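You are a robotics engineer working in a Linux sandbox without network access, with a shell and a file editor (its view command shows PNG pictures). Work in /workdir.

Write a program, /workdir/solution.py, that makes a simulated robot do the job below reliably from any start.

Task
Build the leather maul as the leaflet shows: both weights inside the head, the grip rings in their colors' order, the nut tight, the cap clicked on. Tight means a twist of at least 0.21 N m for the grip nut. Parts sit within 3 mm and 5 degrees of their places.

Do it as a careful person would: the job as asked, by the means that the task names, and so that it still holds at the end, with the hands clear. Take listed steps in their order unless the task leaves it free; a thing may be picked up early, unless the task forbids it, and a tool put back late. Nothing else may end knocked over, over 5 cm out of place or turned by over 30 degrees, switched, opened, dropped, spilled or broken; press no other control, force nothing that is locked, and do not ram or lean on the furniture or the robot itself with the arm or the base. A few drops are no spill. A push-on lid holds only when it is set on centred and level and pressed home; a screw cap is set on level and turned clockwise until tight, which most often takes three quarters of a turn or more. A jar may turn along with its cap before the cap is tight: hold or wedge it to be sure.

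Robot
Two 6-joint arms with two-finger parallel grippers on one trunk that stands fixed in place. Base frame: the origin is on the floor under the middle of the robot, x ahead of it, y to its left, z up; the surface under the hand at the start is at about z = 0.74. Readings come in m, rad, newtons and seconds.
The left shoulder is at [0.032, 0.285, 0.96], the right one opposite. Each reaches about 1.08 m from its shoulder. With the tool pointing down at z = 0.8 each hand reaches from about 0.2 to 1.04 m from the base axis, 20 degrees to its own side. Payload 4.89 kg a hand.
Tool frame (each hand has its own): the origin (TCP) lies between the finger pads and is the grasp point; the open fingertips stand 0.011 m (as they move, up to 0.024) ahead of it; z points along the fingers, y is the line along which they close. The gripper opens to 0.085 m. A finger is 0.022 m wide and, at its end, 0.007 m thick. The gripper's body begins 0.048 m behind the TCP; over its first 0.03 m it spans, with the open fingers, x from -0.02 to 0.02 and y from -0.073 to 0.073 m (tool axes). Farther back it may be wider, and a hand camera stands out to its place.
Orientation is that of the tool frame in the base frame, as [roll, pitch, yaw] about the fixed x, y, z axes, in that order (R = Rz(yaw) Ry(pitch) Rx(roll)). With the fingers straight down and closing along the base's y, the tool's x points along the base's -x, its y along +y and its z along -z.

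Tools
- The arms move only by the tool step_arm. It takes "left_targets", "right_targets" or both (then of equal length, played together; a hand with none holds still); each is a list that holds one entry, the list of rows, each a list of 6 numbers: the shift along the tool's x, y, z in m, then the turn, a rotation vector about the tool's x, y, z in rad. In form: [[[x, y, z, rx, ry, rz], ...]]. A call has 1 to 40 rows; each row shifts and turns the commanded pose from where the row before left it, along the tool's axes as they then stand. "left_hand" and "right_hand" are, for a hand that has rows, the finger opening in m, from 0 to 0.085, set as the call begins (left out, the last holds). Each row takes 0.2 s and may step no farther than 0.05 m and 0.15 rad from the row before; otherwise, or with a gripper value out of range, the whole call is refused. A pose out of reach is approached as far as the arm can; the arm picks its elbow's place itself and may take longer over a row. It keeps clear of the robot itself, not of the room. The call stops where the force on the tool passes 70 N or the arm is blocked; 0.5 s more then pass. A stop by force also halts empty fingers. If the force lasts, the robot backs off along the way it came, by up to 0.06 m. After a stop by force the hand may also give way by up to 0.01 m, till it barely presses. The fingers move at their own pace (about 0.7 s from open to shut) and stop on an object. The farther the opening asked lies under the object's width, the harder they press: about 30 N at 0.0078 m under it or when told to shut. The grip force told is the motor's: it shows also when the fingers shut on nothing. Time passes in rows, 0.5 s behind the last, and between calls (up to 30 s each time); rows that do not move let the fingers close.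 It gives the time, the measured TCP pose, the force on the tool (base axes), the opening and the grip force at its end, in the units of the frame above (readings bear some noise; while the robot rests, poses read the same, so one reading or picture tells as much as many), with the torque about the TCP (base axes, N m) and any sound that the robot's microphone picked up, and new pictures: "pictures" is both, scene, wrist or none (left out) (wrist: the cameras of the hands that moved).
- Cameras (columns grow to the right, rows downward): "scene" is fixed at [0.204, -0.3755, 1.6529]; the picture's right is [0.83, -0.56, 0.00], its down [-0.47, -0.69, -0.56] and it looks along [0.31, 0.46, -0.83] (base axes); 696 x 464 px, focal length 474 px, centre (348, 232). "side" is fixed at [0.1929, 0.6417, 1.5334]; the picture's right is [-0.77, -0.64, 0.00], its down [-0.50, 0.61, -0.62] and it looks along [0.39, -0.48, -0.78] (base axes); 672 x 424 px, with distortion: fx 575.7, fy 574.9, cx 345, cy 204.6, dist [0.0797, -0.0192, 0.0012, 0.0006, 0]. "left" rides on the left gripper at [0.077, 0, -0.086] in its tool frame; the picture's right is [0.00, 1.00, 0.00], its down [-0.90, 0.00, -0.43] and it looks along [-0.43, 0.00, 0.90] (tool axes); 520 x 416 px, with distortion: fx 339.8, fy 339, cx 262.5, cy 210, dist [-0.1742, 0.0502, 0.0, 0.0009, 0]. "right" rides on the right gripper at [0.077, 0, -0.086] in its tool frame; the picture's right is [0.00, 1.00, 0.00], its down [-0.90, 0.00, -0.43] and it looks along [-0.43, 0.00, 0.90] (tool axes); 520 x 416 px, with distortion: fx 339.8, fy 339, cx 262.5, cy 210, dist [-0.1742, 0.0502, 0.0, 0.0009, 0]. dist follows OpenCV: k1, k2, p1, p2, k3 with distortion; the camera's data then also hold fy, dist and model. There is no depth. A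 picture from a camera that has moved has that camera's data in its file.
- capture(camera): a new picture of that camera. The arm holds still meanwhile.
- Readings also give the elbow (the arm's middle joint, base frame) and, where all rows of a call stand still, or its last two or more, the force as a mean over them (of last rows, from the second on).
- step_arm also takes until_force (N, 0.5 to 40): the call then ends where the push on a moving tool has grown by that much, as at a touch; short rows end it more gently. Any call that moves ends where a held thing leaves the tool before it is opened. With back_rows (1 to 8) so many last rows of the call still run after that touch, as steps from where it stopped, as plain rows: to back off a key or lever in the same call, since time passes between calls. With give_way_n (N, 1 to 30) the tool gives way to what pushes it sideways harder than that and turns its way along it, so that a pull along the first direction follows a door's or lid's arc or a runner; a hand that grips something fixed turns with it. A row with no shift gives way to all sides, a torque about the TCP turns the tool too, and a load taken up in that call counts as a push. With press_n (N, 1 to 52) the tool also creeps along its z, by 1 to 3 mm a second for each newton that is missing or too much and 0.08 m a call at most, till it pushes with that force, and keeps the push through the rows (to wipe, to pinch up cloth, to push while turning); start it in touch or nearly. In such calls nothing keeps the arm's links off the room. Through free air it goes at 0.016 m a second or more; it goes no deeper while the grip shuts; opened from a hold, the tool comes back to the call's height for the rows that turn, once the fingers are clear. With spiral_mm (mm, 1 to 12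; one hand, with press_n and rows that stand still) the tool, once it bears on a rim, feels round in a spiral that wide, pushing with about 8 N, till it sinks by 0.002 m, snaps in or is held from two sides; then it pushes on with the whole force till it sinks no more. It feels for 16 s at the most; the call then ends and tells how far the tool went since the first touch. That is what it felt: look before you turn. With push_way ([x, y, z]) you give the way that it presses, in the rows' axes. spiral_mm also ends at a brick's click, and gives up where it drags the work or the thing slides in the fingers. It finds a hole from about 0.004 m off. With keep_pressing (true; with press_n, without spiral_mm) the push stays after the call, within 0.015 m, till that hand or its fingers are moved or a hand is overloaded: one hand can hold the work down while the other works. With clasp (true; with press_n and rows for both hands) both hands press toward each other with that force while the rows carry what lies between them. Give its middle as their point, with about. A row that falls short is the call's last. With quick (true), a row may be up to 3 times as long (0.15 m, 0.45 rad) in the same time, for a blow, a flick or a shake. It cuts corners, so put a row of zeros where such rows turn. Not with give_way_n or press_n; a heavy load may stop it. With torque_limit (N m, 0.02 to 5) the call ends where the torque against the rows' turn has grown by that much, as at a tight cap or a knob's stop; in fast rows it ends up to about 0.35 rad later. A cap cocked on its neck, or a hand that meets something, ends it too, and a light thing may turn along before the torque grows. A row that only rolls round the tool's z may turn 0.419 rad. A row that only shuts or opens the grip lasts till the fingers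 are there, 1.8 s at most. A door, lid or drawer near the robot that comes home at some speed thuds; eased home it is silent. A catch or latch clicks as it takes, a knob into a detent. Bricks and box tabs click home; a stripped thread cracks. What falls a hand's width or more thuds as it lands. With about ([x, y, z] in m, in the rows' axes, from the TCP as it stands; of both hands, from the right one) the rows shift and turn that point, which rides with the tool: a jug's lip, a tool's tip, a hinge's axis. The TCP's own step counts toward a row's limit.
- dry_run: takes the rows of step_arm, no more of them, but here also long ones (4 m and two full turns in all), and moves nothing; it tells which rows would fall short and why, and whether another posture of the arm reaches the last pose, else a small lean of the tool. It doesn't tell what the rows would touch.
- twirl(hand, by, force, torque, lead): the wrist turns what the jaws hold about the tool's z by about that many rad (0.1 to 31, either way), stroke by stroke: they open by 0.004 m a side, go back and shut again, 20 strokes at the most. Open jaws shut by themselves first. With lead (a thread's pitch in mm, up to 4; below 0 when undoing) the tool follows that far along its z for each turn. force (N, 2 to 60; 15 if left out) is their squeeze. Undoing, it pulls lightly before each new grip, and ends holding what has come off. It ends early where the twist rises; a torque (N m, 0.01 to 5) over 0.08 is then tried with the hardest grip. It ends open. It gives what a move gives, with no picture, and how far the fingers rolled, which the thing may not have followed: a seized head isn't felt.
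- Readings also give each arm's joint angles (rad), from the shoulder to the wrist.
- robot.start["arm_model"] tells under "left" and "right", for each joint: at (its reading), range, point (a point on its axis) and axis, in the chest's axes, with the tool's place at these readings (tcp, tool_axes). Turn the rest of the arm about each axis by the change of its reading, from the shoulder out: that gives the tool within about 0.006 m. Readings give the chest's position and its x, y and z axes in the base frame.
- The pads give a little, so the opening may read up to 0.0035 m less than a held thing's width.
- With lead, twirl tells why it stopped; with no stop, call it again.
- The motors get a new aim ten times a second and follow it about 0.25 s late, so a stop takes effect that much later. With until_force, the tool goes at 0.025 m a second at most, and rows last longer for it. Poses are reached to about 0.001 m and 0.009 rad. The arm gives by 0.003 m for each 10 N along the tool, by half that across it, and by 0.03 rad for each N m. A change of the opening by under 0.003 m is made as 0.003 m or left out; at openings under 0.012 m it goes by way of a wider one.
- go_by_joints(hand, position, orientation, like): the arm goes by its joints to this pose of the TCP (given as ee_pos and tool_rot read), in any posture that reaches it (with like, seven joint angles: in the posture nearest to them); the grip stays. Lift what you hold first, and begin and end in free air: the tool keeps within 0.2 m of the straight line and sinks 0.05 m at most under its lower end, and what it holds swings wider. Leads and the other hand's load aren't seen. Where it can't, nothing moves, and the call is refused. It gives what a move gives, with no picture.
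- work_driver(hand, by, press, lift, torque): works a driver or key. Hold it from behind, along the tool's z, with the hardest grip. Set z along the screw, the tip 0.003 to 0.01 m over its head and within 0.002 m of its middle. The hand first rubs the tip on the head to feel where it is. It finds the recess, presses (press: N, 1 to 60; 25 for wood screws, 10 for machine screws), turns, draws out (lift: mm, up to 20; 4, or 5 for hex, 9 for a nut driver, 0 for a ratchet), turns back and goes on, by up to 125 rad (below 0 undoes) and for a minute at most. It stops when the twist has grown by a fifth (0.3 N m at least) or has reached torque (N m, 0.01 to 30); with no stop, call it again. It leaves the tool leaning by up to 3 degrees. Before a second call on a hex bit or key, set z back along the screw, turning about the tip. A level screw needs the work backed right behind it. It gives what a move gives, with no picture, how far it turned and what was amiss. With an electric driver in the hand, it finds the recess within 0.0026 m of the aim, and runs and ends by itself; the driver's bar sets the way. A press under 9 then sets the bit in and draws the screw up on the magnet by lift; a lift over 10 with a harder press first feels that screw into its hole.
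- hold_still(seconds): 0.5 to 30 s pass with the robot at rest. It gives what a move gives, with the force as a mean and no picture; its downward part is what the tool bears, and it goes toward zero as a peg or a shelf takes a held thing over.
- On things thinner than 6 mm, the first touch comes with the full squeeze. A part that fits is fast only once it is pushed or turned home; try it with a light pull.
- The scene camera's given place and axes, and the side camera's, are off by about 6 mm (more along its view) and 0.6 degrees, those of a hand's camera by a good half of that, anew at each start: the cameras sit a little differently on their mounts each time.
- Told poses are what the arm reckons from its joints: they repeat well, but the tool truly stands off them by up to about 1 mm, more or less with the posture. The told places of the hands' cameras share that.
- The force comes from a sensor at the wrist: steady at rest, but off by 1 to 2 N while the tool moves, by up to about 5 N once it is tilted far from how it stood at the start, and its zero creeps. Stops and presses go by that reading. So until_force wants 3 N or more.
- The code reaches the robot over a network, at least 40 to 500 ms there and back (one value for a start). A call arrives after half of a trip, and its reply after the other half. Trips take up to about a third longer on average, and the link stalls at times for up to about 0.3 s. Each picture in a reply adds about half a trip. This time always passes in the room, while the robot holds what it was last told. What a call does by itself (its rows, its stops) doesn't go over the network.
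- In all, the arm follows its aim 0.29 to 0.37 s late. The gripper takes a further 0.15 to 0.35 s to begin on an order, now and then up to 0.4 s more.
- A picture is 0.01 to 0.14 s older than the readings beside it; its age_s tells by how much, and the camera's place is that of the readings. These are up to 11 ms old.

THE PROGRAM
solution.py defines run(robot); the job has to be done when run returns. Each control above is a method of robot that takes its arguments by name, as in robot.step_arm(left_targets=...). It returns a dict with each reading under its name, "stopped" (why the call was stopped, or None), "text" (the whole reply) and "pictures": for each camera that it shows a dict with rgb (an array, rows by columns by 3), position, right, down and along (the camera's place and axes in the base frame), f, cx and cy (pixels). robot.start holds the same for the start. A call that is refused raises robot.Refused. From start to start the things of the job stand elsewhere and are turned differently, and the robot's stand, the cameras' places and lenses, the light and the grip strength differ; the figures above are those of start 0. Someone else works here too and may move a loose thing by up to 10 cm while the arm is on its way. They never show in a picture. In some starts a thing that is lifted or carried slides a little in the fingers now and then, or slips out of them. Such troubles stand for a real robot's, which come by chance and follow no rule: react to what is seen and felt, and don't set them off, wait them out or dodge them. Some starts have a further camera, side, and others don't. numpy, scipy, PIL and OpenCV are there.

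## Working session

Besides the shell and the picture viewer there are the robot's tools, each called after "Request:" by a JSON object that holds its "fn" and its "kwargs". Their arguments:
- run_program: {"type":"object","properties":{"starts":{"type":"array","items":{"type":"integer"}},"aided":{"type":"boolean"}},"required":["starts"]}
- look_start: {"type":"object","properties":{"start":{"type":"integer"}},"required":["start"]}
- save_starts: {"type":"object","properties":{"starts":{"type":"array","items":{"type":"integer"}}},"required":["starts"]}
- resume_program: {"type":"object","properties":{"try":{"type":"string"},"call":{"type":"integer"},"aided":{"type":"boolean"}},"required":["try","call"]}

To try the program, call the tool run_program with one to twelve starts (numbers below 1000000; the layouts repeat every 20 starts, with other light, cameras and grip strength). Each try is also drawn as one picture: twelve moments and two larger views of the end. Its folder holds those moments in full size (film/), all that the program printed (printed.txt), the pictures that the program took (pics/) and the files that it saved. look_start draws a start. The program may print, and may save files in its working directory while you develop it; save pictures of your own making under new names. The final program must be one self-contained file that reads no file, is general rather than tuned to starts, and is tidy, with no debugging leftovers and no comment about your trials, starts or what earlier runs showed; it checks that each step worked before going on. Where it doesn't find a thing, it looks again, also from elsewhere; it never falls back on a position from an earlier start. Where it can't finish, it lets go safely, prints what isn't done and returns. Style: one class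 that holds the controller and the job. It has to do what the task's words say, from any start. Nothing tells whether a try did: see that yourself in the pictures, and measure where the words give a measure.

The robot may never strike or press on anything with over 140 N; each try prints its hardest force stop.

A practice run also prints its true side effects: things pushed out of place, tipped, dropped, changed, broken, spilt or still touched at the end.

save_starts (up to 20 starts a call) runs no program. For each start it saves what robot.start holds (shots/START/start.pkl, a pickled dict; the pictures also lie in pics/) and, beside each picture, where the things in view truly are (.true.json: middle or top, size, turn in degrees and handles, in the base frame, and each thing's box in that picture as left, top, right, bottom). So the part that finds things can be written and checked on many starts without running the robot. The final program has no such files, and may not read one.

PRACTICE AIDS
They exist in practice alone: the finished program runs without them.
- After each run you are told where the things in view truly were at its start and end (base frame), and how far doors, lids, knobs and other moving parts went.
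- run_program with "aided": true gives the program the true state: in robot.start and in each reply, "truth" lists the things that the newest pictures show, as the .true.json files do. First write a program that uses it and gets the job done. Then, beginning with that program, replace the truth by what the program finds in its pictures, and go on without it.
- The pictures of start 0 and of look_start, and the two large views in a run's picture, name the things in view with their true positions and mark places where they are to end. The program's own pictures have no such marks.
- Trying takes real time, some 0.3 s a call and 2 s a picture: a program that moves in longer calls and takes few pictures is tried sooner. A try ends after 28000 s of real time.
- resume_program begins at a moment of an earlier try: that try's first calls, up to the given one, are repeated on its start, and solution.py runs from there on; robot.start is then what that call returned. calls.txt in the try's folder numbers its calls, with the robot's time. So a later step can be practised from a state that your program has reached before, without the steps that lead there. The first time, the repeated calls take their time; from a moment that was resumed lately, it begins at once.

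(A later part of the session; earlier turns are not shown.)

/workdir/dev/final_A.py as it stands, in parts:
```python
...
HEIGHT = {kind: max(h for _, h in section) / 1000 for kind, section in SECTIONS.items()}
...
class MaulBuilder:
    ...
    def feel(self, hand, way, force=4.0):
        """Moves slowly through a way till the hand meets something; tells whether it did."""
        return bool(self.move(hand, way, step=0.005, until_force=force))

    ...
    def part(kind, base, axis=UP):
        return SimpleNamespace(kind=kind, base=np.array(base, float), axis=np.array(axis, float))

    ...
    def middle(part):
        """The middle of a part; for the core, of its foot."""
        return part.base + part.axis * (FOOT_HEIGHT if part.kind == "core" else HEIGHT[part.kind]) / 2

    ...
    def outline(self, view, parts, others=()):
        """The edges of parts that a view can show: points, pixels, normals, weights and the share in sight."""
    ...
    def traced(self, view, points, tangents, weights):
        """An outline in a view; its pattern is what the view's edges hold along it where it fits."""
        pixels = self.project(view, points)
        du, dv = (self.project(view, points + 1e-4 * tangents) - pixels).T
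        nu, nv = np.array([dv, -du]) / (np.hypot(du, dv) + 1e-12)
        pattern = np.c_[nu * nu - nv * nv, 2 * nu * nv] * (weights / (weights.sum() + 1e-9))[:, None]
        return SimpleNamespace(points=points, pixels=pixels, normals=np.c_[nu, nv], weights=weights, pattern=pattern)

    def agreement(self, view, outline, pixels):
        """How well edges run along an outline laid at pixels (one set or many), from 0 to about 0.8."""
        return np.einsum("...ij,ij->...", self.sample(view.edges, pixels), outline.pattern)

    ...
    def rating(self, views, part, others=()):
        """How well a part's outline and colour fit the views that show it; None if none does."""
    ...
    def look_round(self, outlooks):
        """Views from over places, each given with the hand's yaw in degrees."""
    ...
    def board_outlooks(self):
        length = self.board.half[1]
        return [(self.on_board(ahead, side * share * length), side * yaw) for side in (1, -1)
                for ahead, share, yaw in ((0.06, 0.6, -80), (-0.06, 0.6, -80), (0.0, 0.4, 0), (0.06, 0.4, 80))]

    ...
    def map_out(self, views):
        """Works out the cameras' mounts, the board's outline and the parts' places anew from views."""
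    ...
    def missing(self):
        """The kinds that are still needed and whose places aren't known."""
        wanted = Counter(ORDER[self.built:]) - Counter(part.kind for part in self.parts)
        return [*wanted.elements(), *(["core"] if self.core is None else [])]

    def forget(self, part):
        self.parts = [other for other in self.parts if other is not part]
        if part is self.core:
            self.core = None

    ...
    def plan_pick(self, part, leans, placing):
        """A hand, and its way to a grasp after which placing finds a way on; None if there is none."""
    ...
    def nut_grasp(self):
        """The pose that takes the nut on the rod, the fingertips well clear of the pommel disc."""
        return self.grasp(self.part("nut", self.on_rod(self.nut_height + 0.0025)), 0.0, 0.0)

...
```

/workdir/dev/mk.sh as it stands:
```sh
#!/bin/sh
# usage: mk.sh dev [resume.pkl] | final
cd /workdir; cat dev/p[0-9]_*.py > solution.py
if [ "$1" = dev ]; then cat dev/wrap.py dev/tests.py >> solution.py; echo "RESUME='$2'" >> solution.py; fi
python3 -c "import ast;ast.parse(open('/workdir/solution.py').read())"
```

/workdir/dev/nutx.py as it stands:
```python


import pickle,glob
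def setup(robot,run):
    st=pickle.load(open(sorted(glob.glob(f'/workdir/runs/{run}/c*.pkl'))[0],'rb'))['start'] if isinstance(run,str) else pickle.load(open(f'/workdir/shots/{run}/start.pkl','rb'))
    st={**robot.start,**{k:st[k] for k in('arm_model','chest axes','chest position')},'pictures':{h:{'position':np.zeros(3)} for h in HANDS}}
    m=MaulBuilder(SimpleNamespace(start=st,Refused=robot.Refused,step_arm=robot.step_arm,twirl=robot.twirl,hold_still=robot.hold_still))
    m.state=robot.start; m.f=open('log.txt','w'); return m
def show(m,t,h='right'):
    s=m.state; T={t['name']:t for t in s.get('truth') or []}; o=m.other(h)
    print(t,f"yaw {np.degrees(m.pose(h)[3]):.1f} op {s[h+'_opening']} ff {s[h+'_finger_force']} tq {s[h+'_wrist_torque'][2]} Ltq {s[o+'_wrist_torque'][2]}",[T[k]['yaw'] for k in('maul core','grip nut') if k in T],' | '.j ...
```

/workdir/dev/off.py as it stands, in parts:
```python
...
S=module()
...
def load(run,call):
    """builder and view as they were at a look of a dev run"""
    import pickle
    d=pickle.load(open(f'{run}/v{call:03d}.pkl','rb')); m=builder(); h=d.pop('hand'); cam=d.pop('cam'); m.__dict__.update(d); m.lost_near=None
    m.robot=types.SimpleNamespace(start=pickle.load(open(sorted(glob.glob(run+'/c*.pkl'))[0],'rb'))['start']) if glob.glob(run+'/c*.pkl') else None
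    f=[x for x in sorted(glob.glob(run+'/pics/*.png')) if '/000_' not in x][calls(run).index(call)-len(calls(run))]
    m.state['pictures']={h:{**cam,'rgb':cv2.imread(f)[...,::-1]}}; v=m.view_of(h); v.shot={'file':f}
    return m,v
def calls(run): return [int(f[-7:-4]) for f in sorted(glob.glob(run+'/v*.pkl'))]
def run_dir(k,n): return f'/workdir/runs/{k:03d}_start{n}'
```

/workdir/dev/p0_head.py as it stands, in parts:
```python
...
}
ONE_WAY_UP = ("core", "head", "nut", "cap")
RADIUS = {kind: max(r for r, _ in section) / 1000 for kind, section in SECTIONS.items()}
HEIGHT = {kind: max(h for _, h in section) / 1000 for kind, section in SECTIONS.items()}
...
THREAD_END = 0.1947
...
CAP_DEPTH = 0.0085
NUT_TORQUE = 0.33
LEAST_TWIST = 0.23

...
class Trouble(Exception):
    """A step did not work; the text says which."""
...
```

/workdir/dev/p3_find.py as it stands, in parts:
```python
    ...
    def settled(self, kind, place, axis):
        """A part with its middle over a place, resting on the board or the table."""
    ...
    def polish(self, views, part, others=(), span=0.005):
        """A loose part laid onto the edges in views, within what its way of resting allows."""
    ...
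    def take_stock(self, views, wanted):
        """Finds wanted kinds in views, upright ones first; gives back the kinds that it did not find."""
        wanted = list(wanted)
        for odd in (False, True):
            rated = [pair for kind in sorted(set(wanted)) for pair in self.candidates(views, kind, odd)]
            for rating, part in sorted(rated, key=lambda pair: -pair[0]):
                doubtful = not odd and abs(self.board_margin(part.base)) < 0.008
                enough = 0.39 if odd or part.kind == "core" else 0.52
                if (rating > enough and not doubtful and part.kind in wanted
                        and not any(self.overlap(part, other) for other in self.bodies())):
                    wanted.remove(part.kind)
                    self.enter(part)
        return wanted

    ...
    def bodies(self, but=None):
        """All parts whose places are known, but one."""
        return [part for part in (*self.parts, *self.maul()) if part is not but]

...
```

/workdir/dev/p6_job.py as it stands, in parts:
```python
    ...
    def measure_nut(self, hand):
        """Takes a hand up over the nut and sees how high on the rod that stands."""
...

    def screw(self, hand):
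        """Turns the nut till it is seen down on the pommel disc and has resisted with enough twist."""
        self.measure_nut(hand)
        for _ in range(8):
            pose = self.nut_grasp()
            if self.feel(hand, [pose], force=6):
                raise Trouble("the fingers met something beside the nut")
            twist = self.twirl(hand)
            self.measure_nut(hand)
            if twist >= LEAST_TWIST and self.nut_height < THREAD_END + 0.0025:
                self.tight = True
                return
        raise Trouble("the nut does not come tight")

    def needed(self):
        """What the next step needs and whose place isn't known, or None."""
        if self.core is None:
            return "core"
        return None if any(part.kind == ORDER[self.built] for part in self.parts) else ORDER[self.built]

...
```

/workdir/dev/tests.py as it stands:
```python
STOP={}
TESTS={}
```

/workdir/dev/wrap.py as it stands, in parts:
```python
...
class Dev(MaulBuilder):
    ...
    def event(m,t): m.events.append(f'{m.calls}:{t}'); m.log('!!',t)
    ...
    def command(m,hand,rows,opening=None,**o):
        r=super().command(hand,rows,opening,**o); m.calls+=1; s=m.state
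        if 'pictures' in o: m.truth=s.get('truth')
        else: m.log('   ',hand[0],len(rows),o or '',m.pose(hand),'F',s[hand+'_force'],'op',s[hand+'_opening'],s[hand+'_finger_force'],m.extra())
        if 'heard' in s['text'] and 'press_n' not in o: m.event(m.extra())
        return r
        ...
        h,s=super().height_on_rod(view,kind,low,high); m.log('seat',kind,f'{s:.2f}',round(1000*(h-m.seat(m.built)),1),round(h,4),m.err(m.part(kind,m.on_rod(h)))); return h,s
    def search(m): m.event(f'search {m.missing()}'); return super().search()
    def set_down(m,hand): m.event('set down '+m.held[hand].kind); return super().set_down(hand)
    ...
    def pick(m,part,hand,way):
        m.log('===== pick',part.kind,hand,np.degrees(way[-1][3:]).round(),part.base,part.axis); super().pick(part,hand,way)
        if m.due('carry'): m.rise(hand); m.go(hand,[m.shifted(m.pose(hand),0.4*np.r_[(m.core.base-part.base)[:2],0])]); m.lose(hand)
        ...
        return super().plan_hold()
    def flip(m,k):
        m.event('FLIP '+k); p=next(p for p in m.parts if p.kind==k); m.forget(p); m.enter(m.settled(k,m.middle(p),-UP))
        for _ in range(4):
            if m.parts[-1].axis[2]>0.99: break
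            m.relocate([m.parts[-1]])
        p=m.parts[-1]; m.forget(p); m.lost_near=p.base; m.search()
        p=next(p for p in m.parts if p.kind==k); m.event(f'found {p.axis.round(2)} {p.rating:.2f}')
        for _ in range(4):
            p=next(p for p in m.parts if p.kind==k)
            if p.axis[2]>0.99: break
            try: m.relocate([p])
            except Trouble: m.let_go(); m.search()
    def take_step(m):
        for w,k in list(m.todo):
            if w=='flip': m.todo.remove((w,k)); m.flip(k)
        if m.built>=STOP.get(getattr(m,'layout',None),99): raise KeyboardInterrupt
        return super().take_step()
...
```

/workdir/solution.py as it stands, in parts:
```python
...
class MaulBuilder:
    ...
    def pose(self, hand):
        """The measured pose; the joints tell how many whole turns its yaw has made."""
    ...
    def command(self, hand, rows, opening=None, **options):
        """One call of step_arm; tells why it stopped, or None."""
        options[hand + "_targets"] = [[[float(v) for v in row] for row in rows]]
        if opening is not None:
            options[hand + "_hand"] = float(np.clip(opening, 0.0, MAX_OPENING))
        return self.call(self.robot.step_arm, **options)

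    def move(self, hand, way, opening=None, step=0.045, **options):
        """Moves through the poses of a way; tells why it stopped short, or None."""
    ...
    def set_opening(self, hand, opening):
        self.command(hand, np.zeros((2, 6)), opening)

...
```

Request:
{"fn": "resume_program", "kwargs": {"try": "runs/015_start49", "call": 297, "aided": true}}

```text
start 49: the program ran to its end; ended at 938 s after 43 calls; force stops 0; side effects: maul core is still touched; maul nut is still touched; picture: runs/024_start49/film.png
truly, at the start (base frame, m): maul core middle [0.591, -0.048, 0.863], turned 134.0 degrees; maul weight middle [0.563, 0.063, 0.762], turned -38.0 degrees; maul weight middle [0.6, 0.269, 0.762], turned 6.0 degrees; maul head middle [0.619, 0.381, 0.782], turned -33.0 degrees; brass collar middle [0.719, 0.086, 0.757], turned -35.0 degrees; black grip ring middle [0.635, 0.135, 0.759], turned 111.0 degrees; brown grip ring middle [0.678, -0.284, 0.759], turned -83.0 degrees; cream grip ring middle [0.73, -0.27, 0.759], turned -176.0 degrees; red grip ring middle [0.564, 0.162, 0.759], turned 81.0 degrees; red grip ring middle [0.76, -0.325, 0.759], turned -115.0 degrees; cream grip ring middle [0.539, -0.139, 0.759], turned 144.0 degrees; brown grip ring middle [0.7, -0.036, 0.759], turned 84.0 degrees; black grip ring middle [0.662, -0.363, 0.759], turned -13.0 degrees; pommel disc middle [0.824, 0.073, 0.757], turned -113.0 degrees; grip nut middle [0.699, 0.22, 0.759], turned -19.0 degrees; end cap middle [0.823, 0.182, 0.76], turned 85.0 degrees
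truly, at the end (base frame, m): maul core middle [0.592, -0.05, 0.863], turned 134.0 degrees; maul weight middle [0.592, -0.05, 0.77], turned -67.0 degrees; maul weight middle [0.592, -0.05, 0.79], turned 62.0 degrees; maul head middle [0.592, -0.05, 0.79], turned 27.0 degrees; brass collar middle [0.592, -0.05, 0.825], turned -50.0 degrees; black grip ring middle [0.592, -0.05, 0.931], turned 110.0 degrees; brown grip ring middle [0.592, -0.05, 0.85], turned -59.0 degrees; cream grip ring middle [0.592, -0.05, 0.864], turned -168.0 degrees; red grip ring middle [0.592, -0.05, 0.891], turned 78.0 degrees; red grip ring middle [0.592, -0.05, 0.877], turned -119.0 degrees; cream grip ring middle [0.592, -0.05, 0.904], turned 146.0 degrees; brown grip ring middle [0.592, -0.05, 0.917], turned 83.0 degrees; black grip ring middle [0.592, -0.05, 0.837], turned -29.0 degrees; pommel disc middle [0.592, -0.05, 0.943], turned -137.0 degrees; grip nut middle [0.592, -0.05, 0.955], turned -54.0 degrees; end cap middle [0.823, 0.182, 0.76], turned 85.0 degrees
```

```bash
cd /workdir; cat $(ls -d runs/*_start49 | tail -1)/log.txt
```

```text
start yaw -0.1 op 0.0412 ff 0.1 tq 0.0 Ltq 0.34 [134.0, -16.0] 
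shut yaw -0.1 op 0.0272 ff 40.2 tq 0.0 Ltq 0.37 [134.0, -16.0] 
roll yaw -4.3 op 0.0272 ff 41.1 tq 0.04 Ltq 0.38 [134.0, -20.0] 
roll yaw -8.9 op 0.0272 ff 40.6 tq 0.1 Ltq 0.17 [133.0, -24.0] 
roll yaw -13.6 op 0.0272 ff 41.0 tq 0.09 Ltq 0.24 [133.0, -29.0] 
roll yaw -17.9 op 0.0272 ff 40.8 tq 0.18 Ltq 0.1 [133.0, -33.0] 
roll yaw -22.8 op 0.0268 ff 40.6 tq 0.16 Ltq 0.14 [133.0, -38.0] 
roll yaw -27.2 op 0.0268 ff 40.4 tq 0.22 Ltq 0.05 [133.0, -42.0] 
roll yaw -31.7 op 0.0272 ff 40.8 tq 0.17 Ltq 0.25 [133.0, -46.0] 
roll yaw -36.2 op 0.0272 ff 40.7 tq 0.27 Ltq 0.03 [133.0, -51.0] 
roll yaw -41.1 op 0.0272 ff 41.0 tq 0.3 Ltq 0.01 [133.0, -55.0] 
roll yaw -45.6 op 0.0272 ff 40.8 tq 0.29 Ltq -0.01 [133.0, -60.0] 
roll yaw -50.1 op 0.0272 ff 41.0 tq 0.32 Ltq 0.0 [133.0, -64.0] 
roll yaw -54.4 op 0.0272 ff 41.0 tq 0.27 Ltq 0.05 [133.0, -68.0] 
roll yaw -59.1 op 0.0272 ff 40.5 tq 0.35 Ltq -0.04 [133.0, -72.0] 
roll yaw -63.6 op 0.0272 ff 41.0 tq 0.47 Ltq -0.19 [133.0, -76.0] 
roll yaw -68.3 op 0.0272 ff 41.0 tq 0.4 Ltq -0.08 [133.0, -80.0] 
roll yaw -72.9 op 0.0272 ff 40.1 tq 0.34 Ltq 0.12 [133.0, -84.0] 
roll yaw -77.5 op 0.0276 ff 40.6 tq 0.47 Ltq -0.15 [133.0, -88.0] 
roll yaw -81.8 op 0.0276 ff 40.8 tq 0.45 Ltq -0.14 [133.0, -90.0] 
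roll yaw -86.5 op 0.0279 ff 40.6 tq 0.24 Ltq 0.2 [133.0, -91.0] 
roll yaw -91.4 op 0.0279 ff 41.0 tq 0.22 Ltq 0.1 [133.0, -91.0] 
roll yaw -96.1 op 0.0279 ff 40.8 tq 0.16 Ltq 0.17 [133.0, -91.0] 
roll yaw -101.1 op 0.0276 ff 41.2 tq 0.01 Ltq 0.35 [133.0, -91.0] 
roll yaw -105.5 op 0.0272 ff 40.8 tq 0.17 Ltq 0.19 [133.0, -91.0] 
roll yaw -109.5 op 0.0272 ff 40.7 tq 0.38 Ltq 0.09 [133.0, -92.0] 
held yaw -109.9 op 0.0272 ff 40.7 tq 0.2 Ltq 0.18 [133.0, -92.0] 
open yaw -110.4 op 0.0365 ff 0.0 tq 0.02 Ltq 0.32 [133.0, -92.0] 
shut yaw -110.3 op 0.0272 ff 40.8 tq 0.08 Ltq 0.27 [133.0, -92.0] 
back yaw -106.0 op 0.0268 ff 41.1 tq -0.11 Ltq 0.43 [134.0, -91.0] 
back yaw -101.6 op 0.0272 ff 40.8 tq -0.29 Ltq 0.69 [134.0, -89.0] 
back yaw -97.0 op 0.0272 ff 40.4 tq -0.26 Ltq 0.63 [134.0, -85.0] 
back yaw -92.3 op 0.0272 ff 40.8 tq -0.26 Ltq 0.68 [134.0, -81.0] 
back yaw -87.7 op 0.0272 ff 41.0 tq -0.32 Ltq 0.76 [134.0, -76.0] 
back yaw -83.0 op 0.0272 ff 40.9 tq -0.26 Ltq 0.65 [134.0, -72.0] 
back yaw -78.5 op 0.0272 ff 41.4 tq -0.14 Ltq 0.48 [134.0, -67.0] 
back yaw -74.1 op 0.0272 ff 40.4 tq -0.13 Ltq 0.47 [134.0, -63.0] 
back yaw -69.5 op 0.0272 ff 40.9 tq -0.18 Ltq 0.53 [134.0, -58.0] 
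back yaw -64.8 op 0.0272 ff 40.9 tq -0.13 Ltq 0.5 [134.0, -54.0] 
```

```bash
cd /workdir; cat dev/p[0-9]_*.py dev/nutx.py > solution.py; cat >> solution.py <<'E'
def run(robot):
    m=setup(robot,205); pose=m.pose('right'); h='right'
    def look(t): m.command(h,np.zeros((2,6)),pictures='wrist'); show(m,t)
    def back(y): m.set_opening(h,0.038); look('open'); m.move(h,[np.r_[pose[:3],y,0]]); m.set_opening(h,0.0); look('  regrip')
    look('start')
    back(1.2)
    for k in range(2):
        for i in range(6):
            m.command(h,[[0,0,0,0,0,0.4]]+[[0]*6]*2,pictures='wrist'); show(m,'one row')
        back(1.2)
    for k in range(3):
        m.command(h,[[0,0,0,0,0,0.4]]*6,pictures='wrist'); show(m,'six rows')
        back(1.2)
    for k in range(3):
        try: m.command(h,[[0,0,0,0,0,1.2]]*2,quick=True,pictures='wrist'); show(m,'quick')
        except Trouble as e: print(e,file=m.f)
        back(1.2)
    for i in range(20):
        m.command(h,[[0,0,0,0,0,0.05]]+[[0]*6]*2); show(m,'slow')
    look('end')
E
```

```text
(no output)
```

Request:
{"fn": "resume_program", "kwargs": {"try": "runs/019_start205", "call": 294, "aided": true}}

```text
start 205: the program ran to its end; ended at 1069 s after 88 calls; force stops 0; side effects: maul core is still touched; maul nut is still touched; picture: runs/025_start205/film.png
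truly, at the start (base frame, m): maul core middle [0.596, -0.092, 0.863], turned 170.0 degrees; maul weight middle [0.577, -0.008, 0.762], turned -7.0 degrees; maul weight middle [0.574, 0.168, 0.762], turned 63.0 degrees; maul head middle [0.606, 0.311, 0.782], turned 75.0 degrees; brass collar middle [0.698, -0.062, 0.757], turned 93.0 degrees; black grip ring middle [0.67, 0.101, 0.759], turned 124.0 degrees; brown grip ring middle [0.573, -0.427, 0.759], turned 131.0 degrees; cream grip ring middle [0.763, -0.288, 0.759], turned 135.0 degrees; red grip ring middle [0.522, -0.209, 0.755], turned -50.0 degrees; red grip ring middle [0.712, -0.441, 0.759], turned -83.0 degrees; cream grip ring middle [0.62, -0.268, 0.759], turned -83.0 degrees; brown grip ring middle [0.827, 0.029, 0.759], turned -81.0 degrees; black grip ring middle [0.628, -0.354, 0.759], turned 83.0 degrees; pommel disc middle [0.729, 0.004, 0.757], turned -115.0 degrees; grip nut middle [0.696, -0.179, 0.759], turned -81.0 degrees; end cap middle [0.746, -0.115, 0.76], turned 122.0 degrees
truly, at the end (base frame, m): maul core middle [0.597, -0.092, 0.863], turned 169.0 degrees; maul head middle [0.597, -0.092, 0.79], turned 120.0 degrees; brass collar middle [0.597, -0.092, 0.825], turned 92.0 degrees; black grip ring middle [0.597, -0.092, 0.837], turned 139.0 degrees; brown grip ring middle [0.597, -0.092, 0.85], turned 70.0 degrees; cream grip ring middle [0.597, -0.092, 0.904], turned 134.0 degrees; red grip ring middle [0.597, -0.092, 0.89], turned -90.0 degrees; red grip ring middle [0.597, -0.092, 0.877], turned -87.0 degrees; cream grip ring middle [0.597, -0.092, 0.864], turned -65.0 degrees; brown grip ring middle [0.597, -0.092, 0.917], turned -22.0 degrees; black grip ring middle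 [0.597, -0.092, 0.931], turned 82.0 degrees; pommel disc middle [0.597, -0.092, 0.943], turned -116.0 degrees; grip nut middle [0.597, -0.092, 0.955], turned -132.0 degrees; end cap middle [0.746, -0.115, 0.76], turned 122.0 degrees; maul board middle [0.695, -0.06, 0.746], turned -90.0 degrees; maul leaflet middle [0.967, -0.055, 0.873], turned -90.0 degrees
```

```bash
cd /workdir; cat $(ls -d runs/*_start205 | tail -1)/log.txt
```

```text
start yaw 0.5 op 0.0417 ff 0.0 tq -0.01 Ltq -0.18 [170.0, -75.0] 
open yaw 0.5 op 0.0384 ff 0.0 tq -0.01 Ltq -0.24 [170.0, -75.0] 
  regrip yaw 68.5 op 0.0275 ff 20.2 tq -0.04 Ltq -0.11 [170.0, -75.0] 
one row yaw 45.7 op 0.0272 ff 20.1 tq 0.1 Ltq -0.33 [170.0, -89.0] 
one row yaw 23.0 op 0.0272 ff 19.7 tq 0.13 Ltq -0.37 [170.0, -110.0] 
one row yaw 0.0 op 0.0281 ff 20.2 tq 0.11 Ltq -0.38 [170.0, -123.0] 
one row yaw -22.7 op 0.0275 ff 20.1 tq 0.13 Ltq -0.33 [170.0, -123.0] 
one row yaw -45.8 op 0.0272 ff 20.5 tq -0.02 Ltq -0.25 [170.0, -123.0] 
one row yaw -68.7 op 0.0275 ff 19.6 tq 0.06 Ltq -0.33 [170.0, -123.0] 
open yaw -68.7 op 0.0381 ff 0.0 tq -0.01 Ltq -0.19 [170.0, -123.0] 
  regrip yaw 68.8 op 0.0272 ff 19.9 tq 0.08 Ltq -0.24 [170.0, -123.0] 
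one row yaw 45.7 op 0.0272 ff 19.7 tq -0.03 Ltq -0.25 [170.0, -123.0] 
one row yaw 23.0 op 0.0281 ff 19.4 tq 0.08 Ltq -0.31 [170.0, -123.0] 
one row yaw 0.2 op 0.0281 ff 19.8 tq 0.12 Ltq -0.36 [170.0, -123.0] 
one row yaw -22.8 op 0.0275 ff 19.9 tq 0.16 Ltq -0.36 [170.0, -123.0] 
one row yaw -45.9 op 0.0272 ff 19.9 tq 0.02 Ltq -0.22 [170.0, -123.0] 
one row yaw -68.6 op 0.0281 ff 19.9 tq 0.03 Ltq -0.25 [170.0, -124.0] 
open yaw -68.9 op 0.0381 ff 0.0 tq -0.02 Ltq -0.17 [170.0, -123.0] 
  regrip yaw 68.9 op 0.0272 ff 20.1 tq 0.08 Ltq -0.24 [170.0, -123.0] 
six rows yaw -68.4 op 0.0281 ff 19.8 tq 0.11 Ltq -0.36 [170.0, -126.0] 
open yaw -68.5 op 0.0381 ff 0.1 tq -0.01 Ltq -0.23 [170.0, -126.0] 
  regrip yaw 68.8 op 0.0272 ff 20.3 tq 0.04 Ltq -0.23 [170.0, -126.0] 
six rows yaw -68.8 op 0.0281 ff 19.1 tq 0.12 Ltq -0.36 [169.0, -129.0] 
open yaw -68.8 op 0.0384 ff 0.0 tq 0.0 Ltq -0.24 [170.0, -128.0] 
  regrip yaw 68.7 op 0.0272 ff 19.8 tq -0.11 Ltq -0.01 [170.0, -128.0] 
six rows yaw -68.9 op 0.0281 ff 19.6 tq 0.12 Ltq -0.33 [169.0, -131.0] 
open yaw -68.9 op 0.0381 ff 0.1 tq -0.01 Ltq -0.18 [169.0, -130.0] 
  regrip yaw 68.9 op 0.0275 ff 20.2 tq -0.05 Ltq -0.13 [169.0, -130.0] 
row 1 steps farther than a row can; nothing moved
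open yaw 68.8 op 0.0376 ff 0.1 tq -0.01 Ltq -0.17 [169.0, -130.0] 
  regrip yaw 68.7 op 0.0272 ff 19.8 tq -0.08 Ltq -0.14 [169.0, -130.0] 
row 1 steps farther than a row can; nothing moved
open yaw 68.7 op 0.0376 ff 0.1 tq 0.0 Ltq -0.16 [169.0, -130.0] 
  regrip yaw 68.6 op 0.0272 ff 19.8 tq -0.05 Ltq -0.18 [169.0, -130.0] 
row 1 steps farther than a row can; nothing moved
open yaw 69.0 op 0.0376 ff 0.0 tq 0.0 Ltq -0.13 [169.0, -130.0] 
  regrip yaw 68.4 op 0.0272 ff 19.7 tq -0.04 Ltq -0.13 [169.0, -130.0] 
slow yaw 66.0 op 0.0272 ff 19.8 tq 0.03 Ltq -0.11 [169.0, -130.0] 
slow yaw 63.1 op 0.0272 ff 19.6 tq 0.22 Ltq -0.42 [169.0, -130.0] 
slow yaw 60.3 op 0.0275 ff 19.0 tq 0.18 Ltq -0.38 [169.0, -131.0] 
slow yaw 57.5 op 0.0275 ff 20.5 tq 0.21 Ltq -0.38 [169.0, -131.0] 
slow yaw 54.5 op 0.0281 ff 19.8 tq 0.15 Ltq -0.35 [169.0, -131.0] 
slow yaw 51.6 op 0.0281 ff 19.5 tq 0.11 Ltq -0.29 [169.0, -131.0] 
slow yaw 49.0 op 0.0281 ff 19.7 tq 0.12 Ltq -0.27 [169.0, -131.0] 
slow yaw 45.7 op 0.0281 ff 20.2 tq 0.09 Ltq -0.26 [169.0, -131.0] 
slow yaw 43.0 op 0.0275 ff 19.2 tq 0.07 Ltq -0.24 [169.0, -131.0] 
slow yaw 40.2 op 0.0275 ff 19.2 tq 0.05 Ltq -0.23 [169.0, -131.0] 
slow yaw 37.1 op 0.0272 ff 19.1 tq -0.02 Ltq -0.14 [169.0, -131.0] 
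slow yaw 34.5 op 0.0272 ff 19.5 tq 0.13 Ltq -0.27 [169.0, -131.0] 
slow yaw 31.8 op 0.0272 ff 19.6 tq 0.2 Ltq -0.41 [169.0, -131.0] 
slow yaw 29.1 op 0.0275 ff 20.5 tq 0.2 Ltq -0.4 [169.0, -132.0] 
slow yaw 26.3 op 0.0275 ff 19.9 tq 0.15 Ltq -0.37 [169.0, -132.0] 
slow yaw 23.3 op 0.0281 ff 19.9 tq 0.15 Ltq -0.35 [169.0, -132.0] 
slow yaw 20.4 op 0.0281 ff 19.0 tq 0.14 Ltq -0.32 [169.0, -132.0] 
slow yaw 17.5 op 0.0281 ff 20.1 tq 0.12 Ltq -0.32 [169.0, -132.0] 
slow yaw 14.5 op 0.0281 ff 20.2 tq 0.09 Ltq -0.32 [169.0, -132.0] 
slow yaw 11.6 op 0.0275 ff 19.9 tq 0.06 Ltq -0.25 [169.0, -132.0] 
end yaw 11.6 op 0.0275 ff 20.1 tq 0.06 Ltq -0.22 [169.0, -132.0] 
```

```bash
cd /workdir; ls -ld --time-style=full-iso runs/02*/ | cut -c30-; python3 - <<'E'
p='dev/p6_job.py'; s=open(p).read()
old=s[s.index("    def screw(self, hand):"):s.index("    def needed(self):")]
new='''    def pull_tight(self, hand):
        """Turns the nut on in small steps under the hardest grip; tells the greatest twist that it bore at rest."""
        rest, twist = self.state[hand + "_wrist_torque"][2], 0.0
        self.set_opening(hand, 0.0)
        for _ in range(24):
            if twist >= NUT_TORQUE or self.command(hand, np.outer([1, 0, 0], [0, 0, 0, 0, 0, 0.07])):
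                break
            twist = max(twist, self.state[hand + "_wrist_torque"][2] - rest)
        return twist

    def work_nut(self, hand, stroke):
        """Takes a hand down to the nut, works a stroke on it and sees where that leaves it; tells the twist."""
        if self.feel(hand, [self.nut_grasp()], force=6):
            raise Trouble("the fingers met something beside the nut")
        twist = stroke(hand)
        self.measure_nut(hand)
        return twist

    def screw(self, hand):
        """Turns the nut till it is down and bears the twist aimed at or, if the pads slip, the least one twice."""
        self.measure_nut(hand)
        passed = 0
        for _ in range(10):
            twist = self.work_nut(hand, self.twirl)
            if self.nut_height < THREAD_END + 0.0025:
                borne = self.work_nut(hand, self.pull_tight)
                passed += max(twist, borne) >= LEAST_TWIST
                if borne >= NUT_TORQUE or passed > 1:
                    self.tight = True
                    return
        raise Trouble("the nut does not come tight")

'''
s=s.replace(old,new); open(p,'w').write(s)
p='dev/p0_head.py'; s=open(p).read()
s=s.replace("NUT_TORQUE = 0.33\nLEAST_TWIST = 0.23","NUT_TORQUE = 0.3\nLEAST_TWIST = 0.21"); open(p,'w').write(s)
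p='dev/wrap.py'; s=open(p).read()
s=s.replace("    def search(m):","    def pull_tight(m,hand):\n        c=m.calls; r=super().pull_tight(hand); m.event(f'pull {r:.2f}/{m.calls-c}'); return r\n    def search(m):",1)
s=s.replace("'op',s[hand+'_opening']","'tq',s[hand+'_wrist_torque'][2],'op',s[hand+'_opening']")
open(p,'w').write(s)
E
for n in 80 81 83 93; do echo == $n; grep '!!' runs/017_start$n/log.txt | cut -c1-110 | tr '\n' ';'; echo; done
```

```text
 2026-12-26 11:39:45.151628005 +0000 runs/021_start205/
 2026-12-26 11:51:16.415628005 +0000 runs/022_start205/
 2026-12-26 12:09:10.375628005 +0000 runs/023_start205/
 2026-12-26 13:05:53.175628005 +0000 runs/024_start49/
 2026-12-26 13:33:13.227628005 +0000 runs/025_start205/
== 80
[24 86s] !! FLIP nut;[32 143s] !! set down nut;[46 193s] !! set down nut;[52 217s] !! search ['nut'];[56 226s] !! found [0. 0. 1.] 0.79;[56 226s] !! FLIP cap;[62 273s] !! gone ['cap'];[62 273s] !! TROUBLE the cap is no longer where it was;[63 275s] !! FLIP head;[67 320s] !! gone ['head'];[67 320s] !! TROUBLE the head is no longer where it was;
== 81
[23 87s] !! FLIP cap;[29 132s] !! gone ['cap'];[29 132s] !! TROUBLE the cap is no longer where it was;[30 135s] !! FLIP nut;[38 183s] !! set down nut;[52 238s] !! set down nut;[58 260s] !! search ['nut', 'cap'];[62 274s] !! found [0. 0. 1.] 0.79;
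== 83
[23 81s] !! FLIP nut;[31 140s] !! set down nut;[44 189s] !! set down nut;[50 212s] !! search ['nut'];[55 224s] !! found [0. 0. 1.] 0.77;[55 224s] !! FLIP cap;[61 274s] !! gone ['cap'];[61 274s] !! TROUBLE the cap is no longer where it was;
== 93
[24 90s] !! FLIP head;[28 146s] !! gone ['head'];[28 146s] !! TROUBLE the head is no longer where it was;[29 148s] !! FLIP cap;[37 201s] !! set down cap;[51 277s] !! set down cap;[65 325s] !! set down cap;[79 376s] !! set down cap;[85 396s] !! search ['head', 'brown ring', 'cream ring', 'cap'];[106 446s] !! found [0. 0. 1.] 0.55;[106 446s] !! FLIP nut;[114 527s] !! set down nut;[116 531s] !! TROUBLE the nut slipped out of the fingers;
```

```bash
cd /workdir; cat tmp/st.py; cat > tmp/ring.py <<'E'
import sys; sys.path.insert(0,'dev')
from off import *
def ring(m,v,p,r):
    a=np.linspace(0,2*np.pi,32,endpoint=False)[:,None]; top=m.middle(p)+[0,0,S.HEIGHT[p.kind]/2]
    pts=top+r*(np.cos(a)*S.AHEAD+np.sin(a)*S.LEFT); tan=-np.sin(a)*S.AHEAD+np.cos(a)*S.LEFT
    o=m.traced(v,pts,tan,np.ones(32)); return m.agreement(v,o,o.pixels)
R=(0.0065,0.007,0.0075,0.008,0.0085,0.009,0.0095)
for n,cs in ((80,(54,56)),(81,(60,62)),(83,(53,55))):
    for c in cs:
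        m,v=load(run_dir(17,n),c); t=[t for t in m.state['truth'] if t['name']=='grip nut'][0]
        p=m.polish([v],m.settled('nut',np.array(t['centre']),S.UP))
        print('flip',n,c,np.array([ring(m,v,p,r) for r in R]))
rows=[]
for run in sorted(glob.glob('runs/01[567]_*')):
    for c in calls(run)[:8]:
        m,v=load(run,c); t=[t for t in m.state.get('truth') or [] if t['name']=='grip nut' and t['tilt']==0]
        if not t: continue
        m.board.centre,m.board.axes,m.board.half=np.array([0.7,0]),np.eye(2),np.array([1,1])
        p=m.polish([v],m.settled('nut',np.array(t[0]['centre']),S.UP),span=0.01)
        if (m.rating([v],p) or 0)>0.5 and m.outline(v,[p]).share>0.9: rows.append([ring(m,v,p,r) for r in R])
print(len(rows)); print(np.percentile(rows,[5,50,90,99,100],axis=0))
E
OMP_NUM_THREADS=1 python3 tmp/ring.py
```

```text
import sys,re,time; sys.path.insert(0,'/workdir/dev')
from off import *
runs=sorted(glob.glob('/workdir/runs/01[35]_*'))[int(sys.argv[1])::2]
for run in runs:
    if run.endswith('013_start25'): continue
    cs=calls(run); ref,_=load(run,cs[6]); n=int(run.split('start')[-1])%20
    m,_=load(run,cs[6]); vs=[load(run,c)[1] for c in cs[:6]]; t=time.time()
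    m.core=None; m.parts=[]; miss=m.take_stock(vs,m.missing())
    odd=[f'{p.kind}{p.base.round(3)}{p.axis.round(1)}{p.rating:.2f}' for p in m.bodies() if p.rating<0.58 or p.axis[2]<.99 or not any(q.kind==p.kind and np.linalg.norm(q.base-p.base)<0.004 for q in ref.bodies())]
    print(run[-11:],f'{time.time()-t:.0f}s',miss,odd,flush=True)
    for l in open(run+'/log.txt'):
        g=re.match(r'\[(\d+) \d+s\] stock (\d+) views.*',l)
        if not g or int(g[1])<20 or int(g[2])>2: continue
        c2=[x for x in cs if x<=int(g[1])][-2:]; m,_=load(run,c2[-1]); vs=[load(run,c)[1] for c in c2]; old=m.bodies(); w=m.missing(); miss=m.take_stock(vs,w)
        print('     ',g[1],w,miss,[f'{p.kind}{p.base.round(3)}{p.axis.round(1)}{p.rating:.2f}' for p in m.parts if not any(p is q for q in old)],flush=True)
flip 80 54 [0.23 0.17 0.15 0.15 0.2  0.27 0.28]
flip 80 56 [0.25 0.13 0.09 0.08 0.12 0.19 0.24]
flip 81 60 [0.25 0.14 0.13 0.23 0.37 0.47 0.46]
flip 81 62 [0.23 0.15 0.1  0.07 0.08 0.13 0.16]
flip 83 53 [0.22 0.16 0.16 0.22 0.35 0.47 0.47]
flip 83 55 [0.21 0.16 0.15 0.14 0.17 0.23 0.27]
100
[[ 0.23  0.1   0.03  0.01 -0.    0.    0.01]
 [ 0.33  0.17  0.07  0.02  0.01  0.02  0.05]
 [ 0.38  0.22  0.11  0.05  0.03  0.07  0.15]
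 [ 0.42  0.26  0.13  0.06  0.07  0.13  0.24]
 [ 0.43  0.27  0.15  0.07  0.07  0.14  0.25]]
```

```bash
cd /workdir; cat > tmp/rt.py <<'E'
import sys,re,time; sys.path.insert(0,'/workdir/dev')
from off import *
from collections import defaultdict
D=defaultdict(list)
for run in sorted(glob.glob('/workdir/runs/01[567]_*')):
    cs=calls(run); k=8 if '015' not in run else 6
    if len(cs)<=k: continue
    m,_=load(run,cs[k]); vs=[load(run,c)[1] for c in cs[:k]]
    for p in m.bodies():
        if p.axis[2]>0.99: D[p.kind].append(m.rating(vs,p,m.bodies(p)) or 0)
for k,v in D.items(): print(k,len(v),np.sort(v)[:5],np.median(v).round(2))
E
OMP_NUM_THREADS=1 python3 tmp/rt.py; grep -h 'stock [1-7] views\|stock 1[0-9] views' runs/01[3567]*/log.txt | cut -c1-170 | grep -v 'stock 6' | head -40
```

```text
cap 24 [0.81 0.82 0.83 0.83 0.83] 0.85
black ring 52 [0.76 0.76 0.77 0.78 0.78] 0.8
red ring 51 [0.75 0.75 0.77 0.77 0.77] 0.79
brown ring 50 [0.73 0.75 0.75 0.75 0.76] 0.78
head 25 [0.74 0.74 0.74 0.75 0.75] 0.77
collar 26 [0.74 0.75 0.75 0.76 0.76] 0.77
cream ring 51 [0.63 0.7  0.7  0.7  0.7 ] 0.74
nut 24 [0.68 0.72 0.72 0.72 0.72] 0.74
weight 51 [0.58 0.58 0.59 0.59 0.6 ] 0.64
pommel 26 [0.63 0.64 0.66 0.68 0.68] 0.71
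core 24 [0.45 0.48 0.51 0.51 0.53] 0.55
[62 165s] stock 2 views 0 s missing [] ['head [0.557 0.366 0.752] [0. 0. 1.] 0.80']
[119 292s] stock 2 views 0 s missing [] ['cream ring [ 0.662 -0.097  0.752] [0. 0. 1.] 0.81']
[27 103s] stock 2 views 3 s missing [] ['weight [0.584 0.169 0.748] [-0.43 -0.02  0.9 ] 0.52', 'black ring [0.675 0.1   0.74 ] [0. 0. 1.] 0.47']
[35 158s] stock 2 views 0 s missing [] []
[58 221s] stock 2 views 0 s missing [] []
[66 244s] stock 2 views 0 s missing [] []
[74 266s] stock 2 views 0 s missing [] []
[82 288s] stock 2 views 0 s missing [] []
[90 311s] stock 2 views 0 s missing [] []
[98 333s] stock 2 views 0 s missing [] []
[26 102s] stock 2 views 7 s missing [] ['core [ 0.549 -0.144  0.768] [-0.99  0.01 -0.12] 0.54']
[218 472s] stock 2 views 0 s missing [] ['nut [0.643 0.177 0.752] [0. 0. 1.] 0.81']
[37 104s] stock 2 views 0 s missing [] ['weight [0.753 0.3   0.752] [0. 0. 1.] 0.72']
[117 281s] stock 2 views 0 s missing [] ['cream ring [ 0.677 -0.123  0.752] [0. 0. 1.] 0.79']
[195 453s] stock 2 views 0 s missing [] ['brown ring [ 0.63  -0.056  0.751] [0. 0. 1.] 0.81']
[144 398s] stock 2 views 2 s missing ['red ring'] []
[232 538s] stock 2 views 3 s missing [] ['nut [0.801 0.126 0.75 ] [0.77 0.01 0.63] 0.68']
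[237 553s] stock 2 views 2 s missing [] ['nut [ 0.471 -0.047  0.752] [-0.87  0.    0.49] 0.61']
[245 581s] stock 2 views 4 s missing [] ['nut [0.799 0.05  0.75 ] [0.72 0.01 0.69] 0.67']
[261 624s] stock 2 views 2 s missing [] ['nut [ 0.472 -0.144  0.752] [-0.87  0.06  0.48] 0.63']
[269 653s] stock 2 views 3 s missing [] ['nut [ 0.8   -0.014  0.75 ] [0.72 0.01 0.69] 0.61']
[46 133s] stock 2 views 3 s missing [] ['weight [0.561 0.277 0.752] [0. 0. 1.] 0.64', 'pommel [0.53  0.282 0.771] [1.   0.01 0.02] 0.59']
[65 184s] stock 2 views 3 s missing [] ['pommel [0.53  0.077 0.771] [1.   0.   0.02] 0.45']
[221 546s] stock 2 views 2 s missing [] ['pommel [0.855 0.208 0.753] [0.74 0.   0.67] 0.53']
[226 560s] stock 2 views 0 s missing [] ['pommel [0.803 0.098 0.752] [0. 0. 1.] 0.76']
[307 893s] stock 2 views 0 s missing [] ['cap [0.661 0.042 0.752] [0. 0. 1.] 0.87']
[34 109s] stock 2 views 0 s missing [] ['weight [0.647 0.081 0.751] [0. 0. 1.] 0.65']
[240 576s] stock 2 views 0 s missing [] ['pommel [ 0.563 -0.01   0.751] [0. 0. 1.] 0.84']
[63 181s] stock 2 views 6 s missing ['head'] []
[89 265s] stock 14 views 20 s missing ['head'] []
[115 366s] stock 12 views 22 s missing ['head'] []
[141 465s] stock 12 views 19 s missing ['head'] []
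[167 559s] stock 12 views 15 s missing ['head'] []
[193 648s] stock 12 views 17 s missing ['head'] []
[219 740s] stock 12 views 16 s missing ['head'] []
[63 162s] stock 2 views 7 s missing [] ['head [0.504 0.254 0.78 ] [-0.05  1.    0.  ] 0.78']
[105 277s] stock 2 views 0 s missing [] ['collar [0.429 0.17  0.74 ] [0. 0. 1.] 0.67']
[132 350s] stock 2 views 0 s missing [] ['black ring [ 0.496 -0.11   0.752] [0. 0. 1.] 0.81']
[208 526s] stock 2 views 0 s missing [] ['red ring [ 0.587 -0.001  0.752] [0. 0. 1.] 0.81']
[50 148s] stock 2 views 3 s missing [] ['weight [ 0.804 -0.21   0.751] [0.77 0.02 0.64] 0.50']
```

```bash
cd /workdir; python3 - <<'E'
p='dev/p3_find.py'; s=open(p).read()
s=s.replace('''                enough = 0.39 if odd or part.kind == "core" else 0.52
''','''                enough = LEAST_RATING if odd else PLAIN_RATING.get(part.kind, 0.6)
''')
s=s.replace('"""Finds wanted kinds in views, upright ones first;','"""Finds wanted kinds in views, plainly upright ones first;')
open(p,'w').write(s)
p='dev/p0_head.py'; s=open(p).read()
s=s.replace('ONE_WAY_UP = ("core", "head", "nut", "cap")\n','''# The ratings at which a part counts as found at all, and as plainly upright.
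LEAST_RATING = 0.39
PLAIN_RATING = {"core": LEAST_RATING, "weight": 0.52, "cap": 0.7}
ONE_WAY_UP = ("core", "head", "nut", "cap")
''')
open(p,'w').write(s)
p='dev/wrap.py'; s=open(p).read()
old=s[s.index("    def flip(m,k):"):s.index("        if m.built>=STOP")]
new='''    def turn_over(m,k,times):
        m.event(f'TURN {k} {times}'); p=next(p for p in m.parts if p.kind==k)
        rev=lambda h: m.part(h.kind,h.base+HEIGHT[h.kind]*h.axis,-h.axis)
        for i in range(times):
            place=m.plan_stand_up if i else m.plan_set_down
            plan=m.plan_pick(p,(20,0,35,-20,-35,45,-45,55) if i else (45,55,35),lambda hand,held,o,s: place(hand,rev(held),o,s))
            if not plan: m.event('no test plan'); return
            m.pick(p,*plan); m.held[plan[0]]=rev(m.held[plan[0]]); m.set_down(plan[0])
            p=m.parts[-1]=rev(m.parts[-1])
        return p
    def take_step(m):
        again=False
        for w,k in list(m.todo):
            if w in('lay','flip'):
                m.todo.remove((w,k)); p=m.turn_over(k,1+(w=='flip')); again|=w=='lay'
                if w=='flip' and p: m.forget(p); m.lost_near=p.base
        if again:
            views=m.look_round(m.board_outlooks()); m.map_out(views)
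            m.event('odd '+str([f'{p.kind}{p.axis.round(1)}{p.rating:.2f}' for p in m.parts if p.axis[2]<0.99])+str(m.missing()))
'''
s=s.replace(old,new); open(p,'w').write(s)
open('dev/tests.py','w').write('''STOP={}
TESTS={0:[('lay','head')],1:[('lay','cap')],12:[('lay','nut')],3:[('lay','collar'),('lay','pommel')],6:[('lay','red ring'),('lay','black ring')],
8:[('flip','head')],9:[('flip','cap')],10:[('flip','nut')],11:[('lay','cap'),('lay','head')],13:[('flip','nut')],16:[('lay','nut'),('lay','weight')]}
''')
E
sh dev/mk.sh final; python3 dev/lint.py; sh dev/mk.sh dev
```

```text
1634 lines
```

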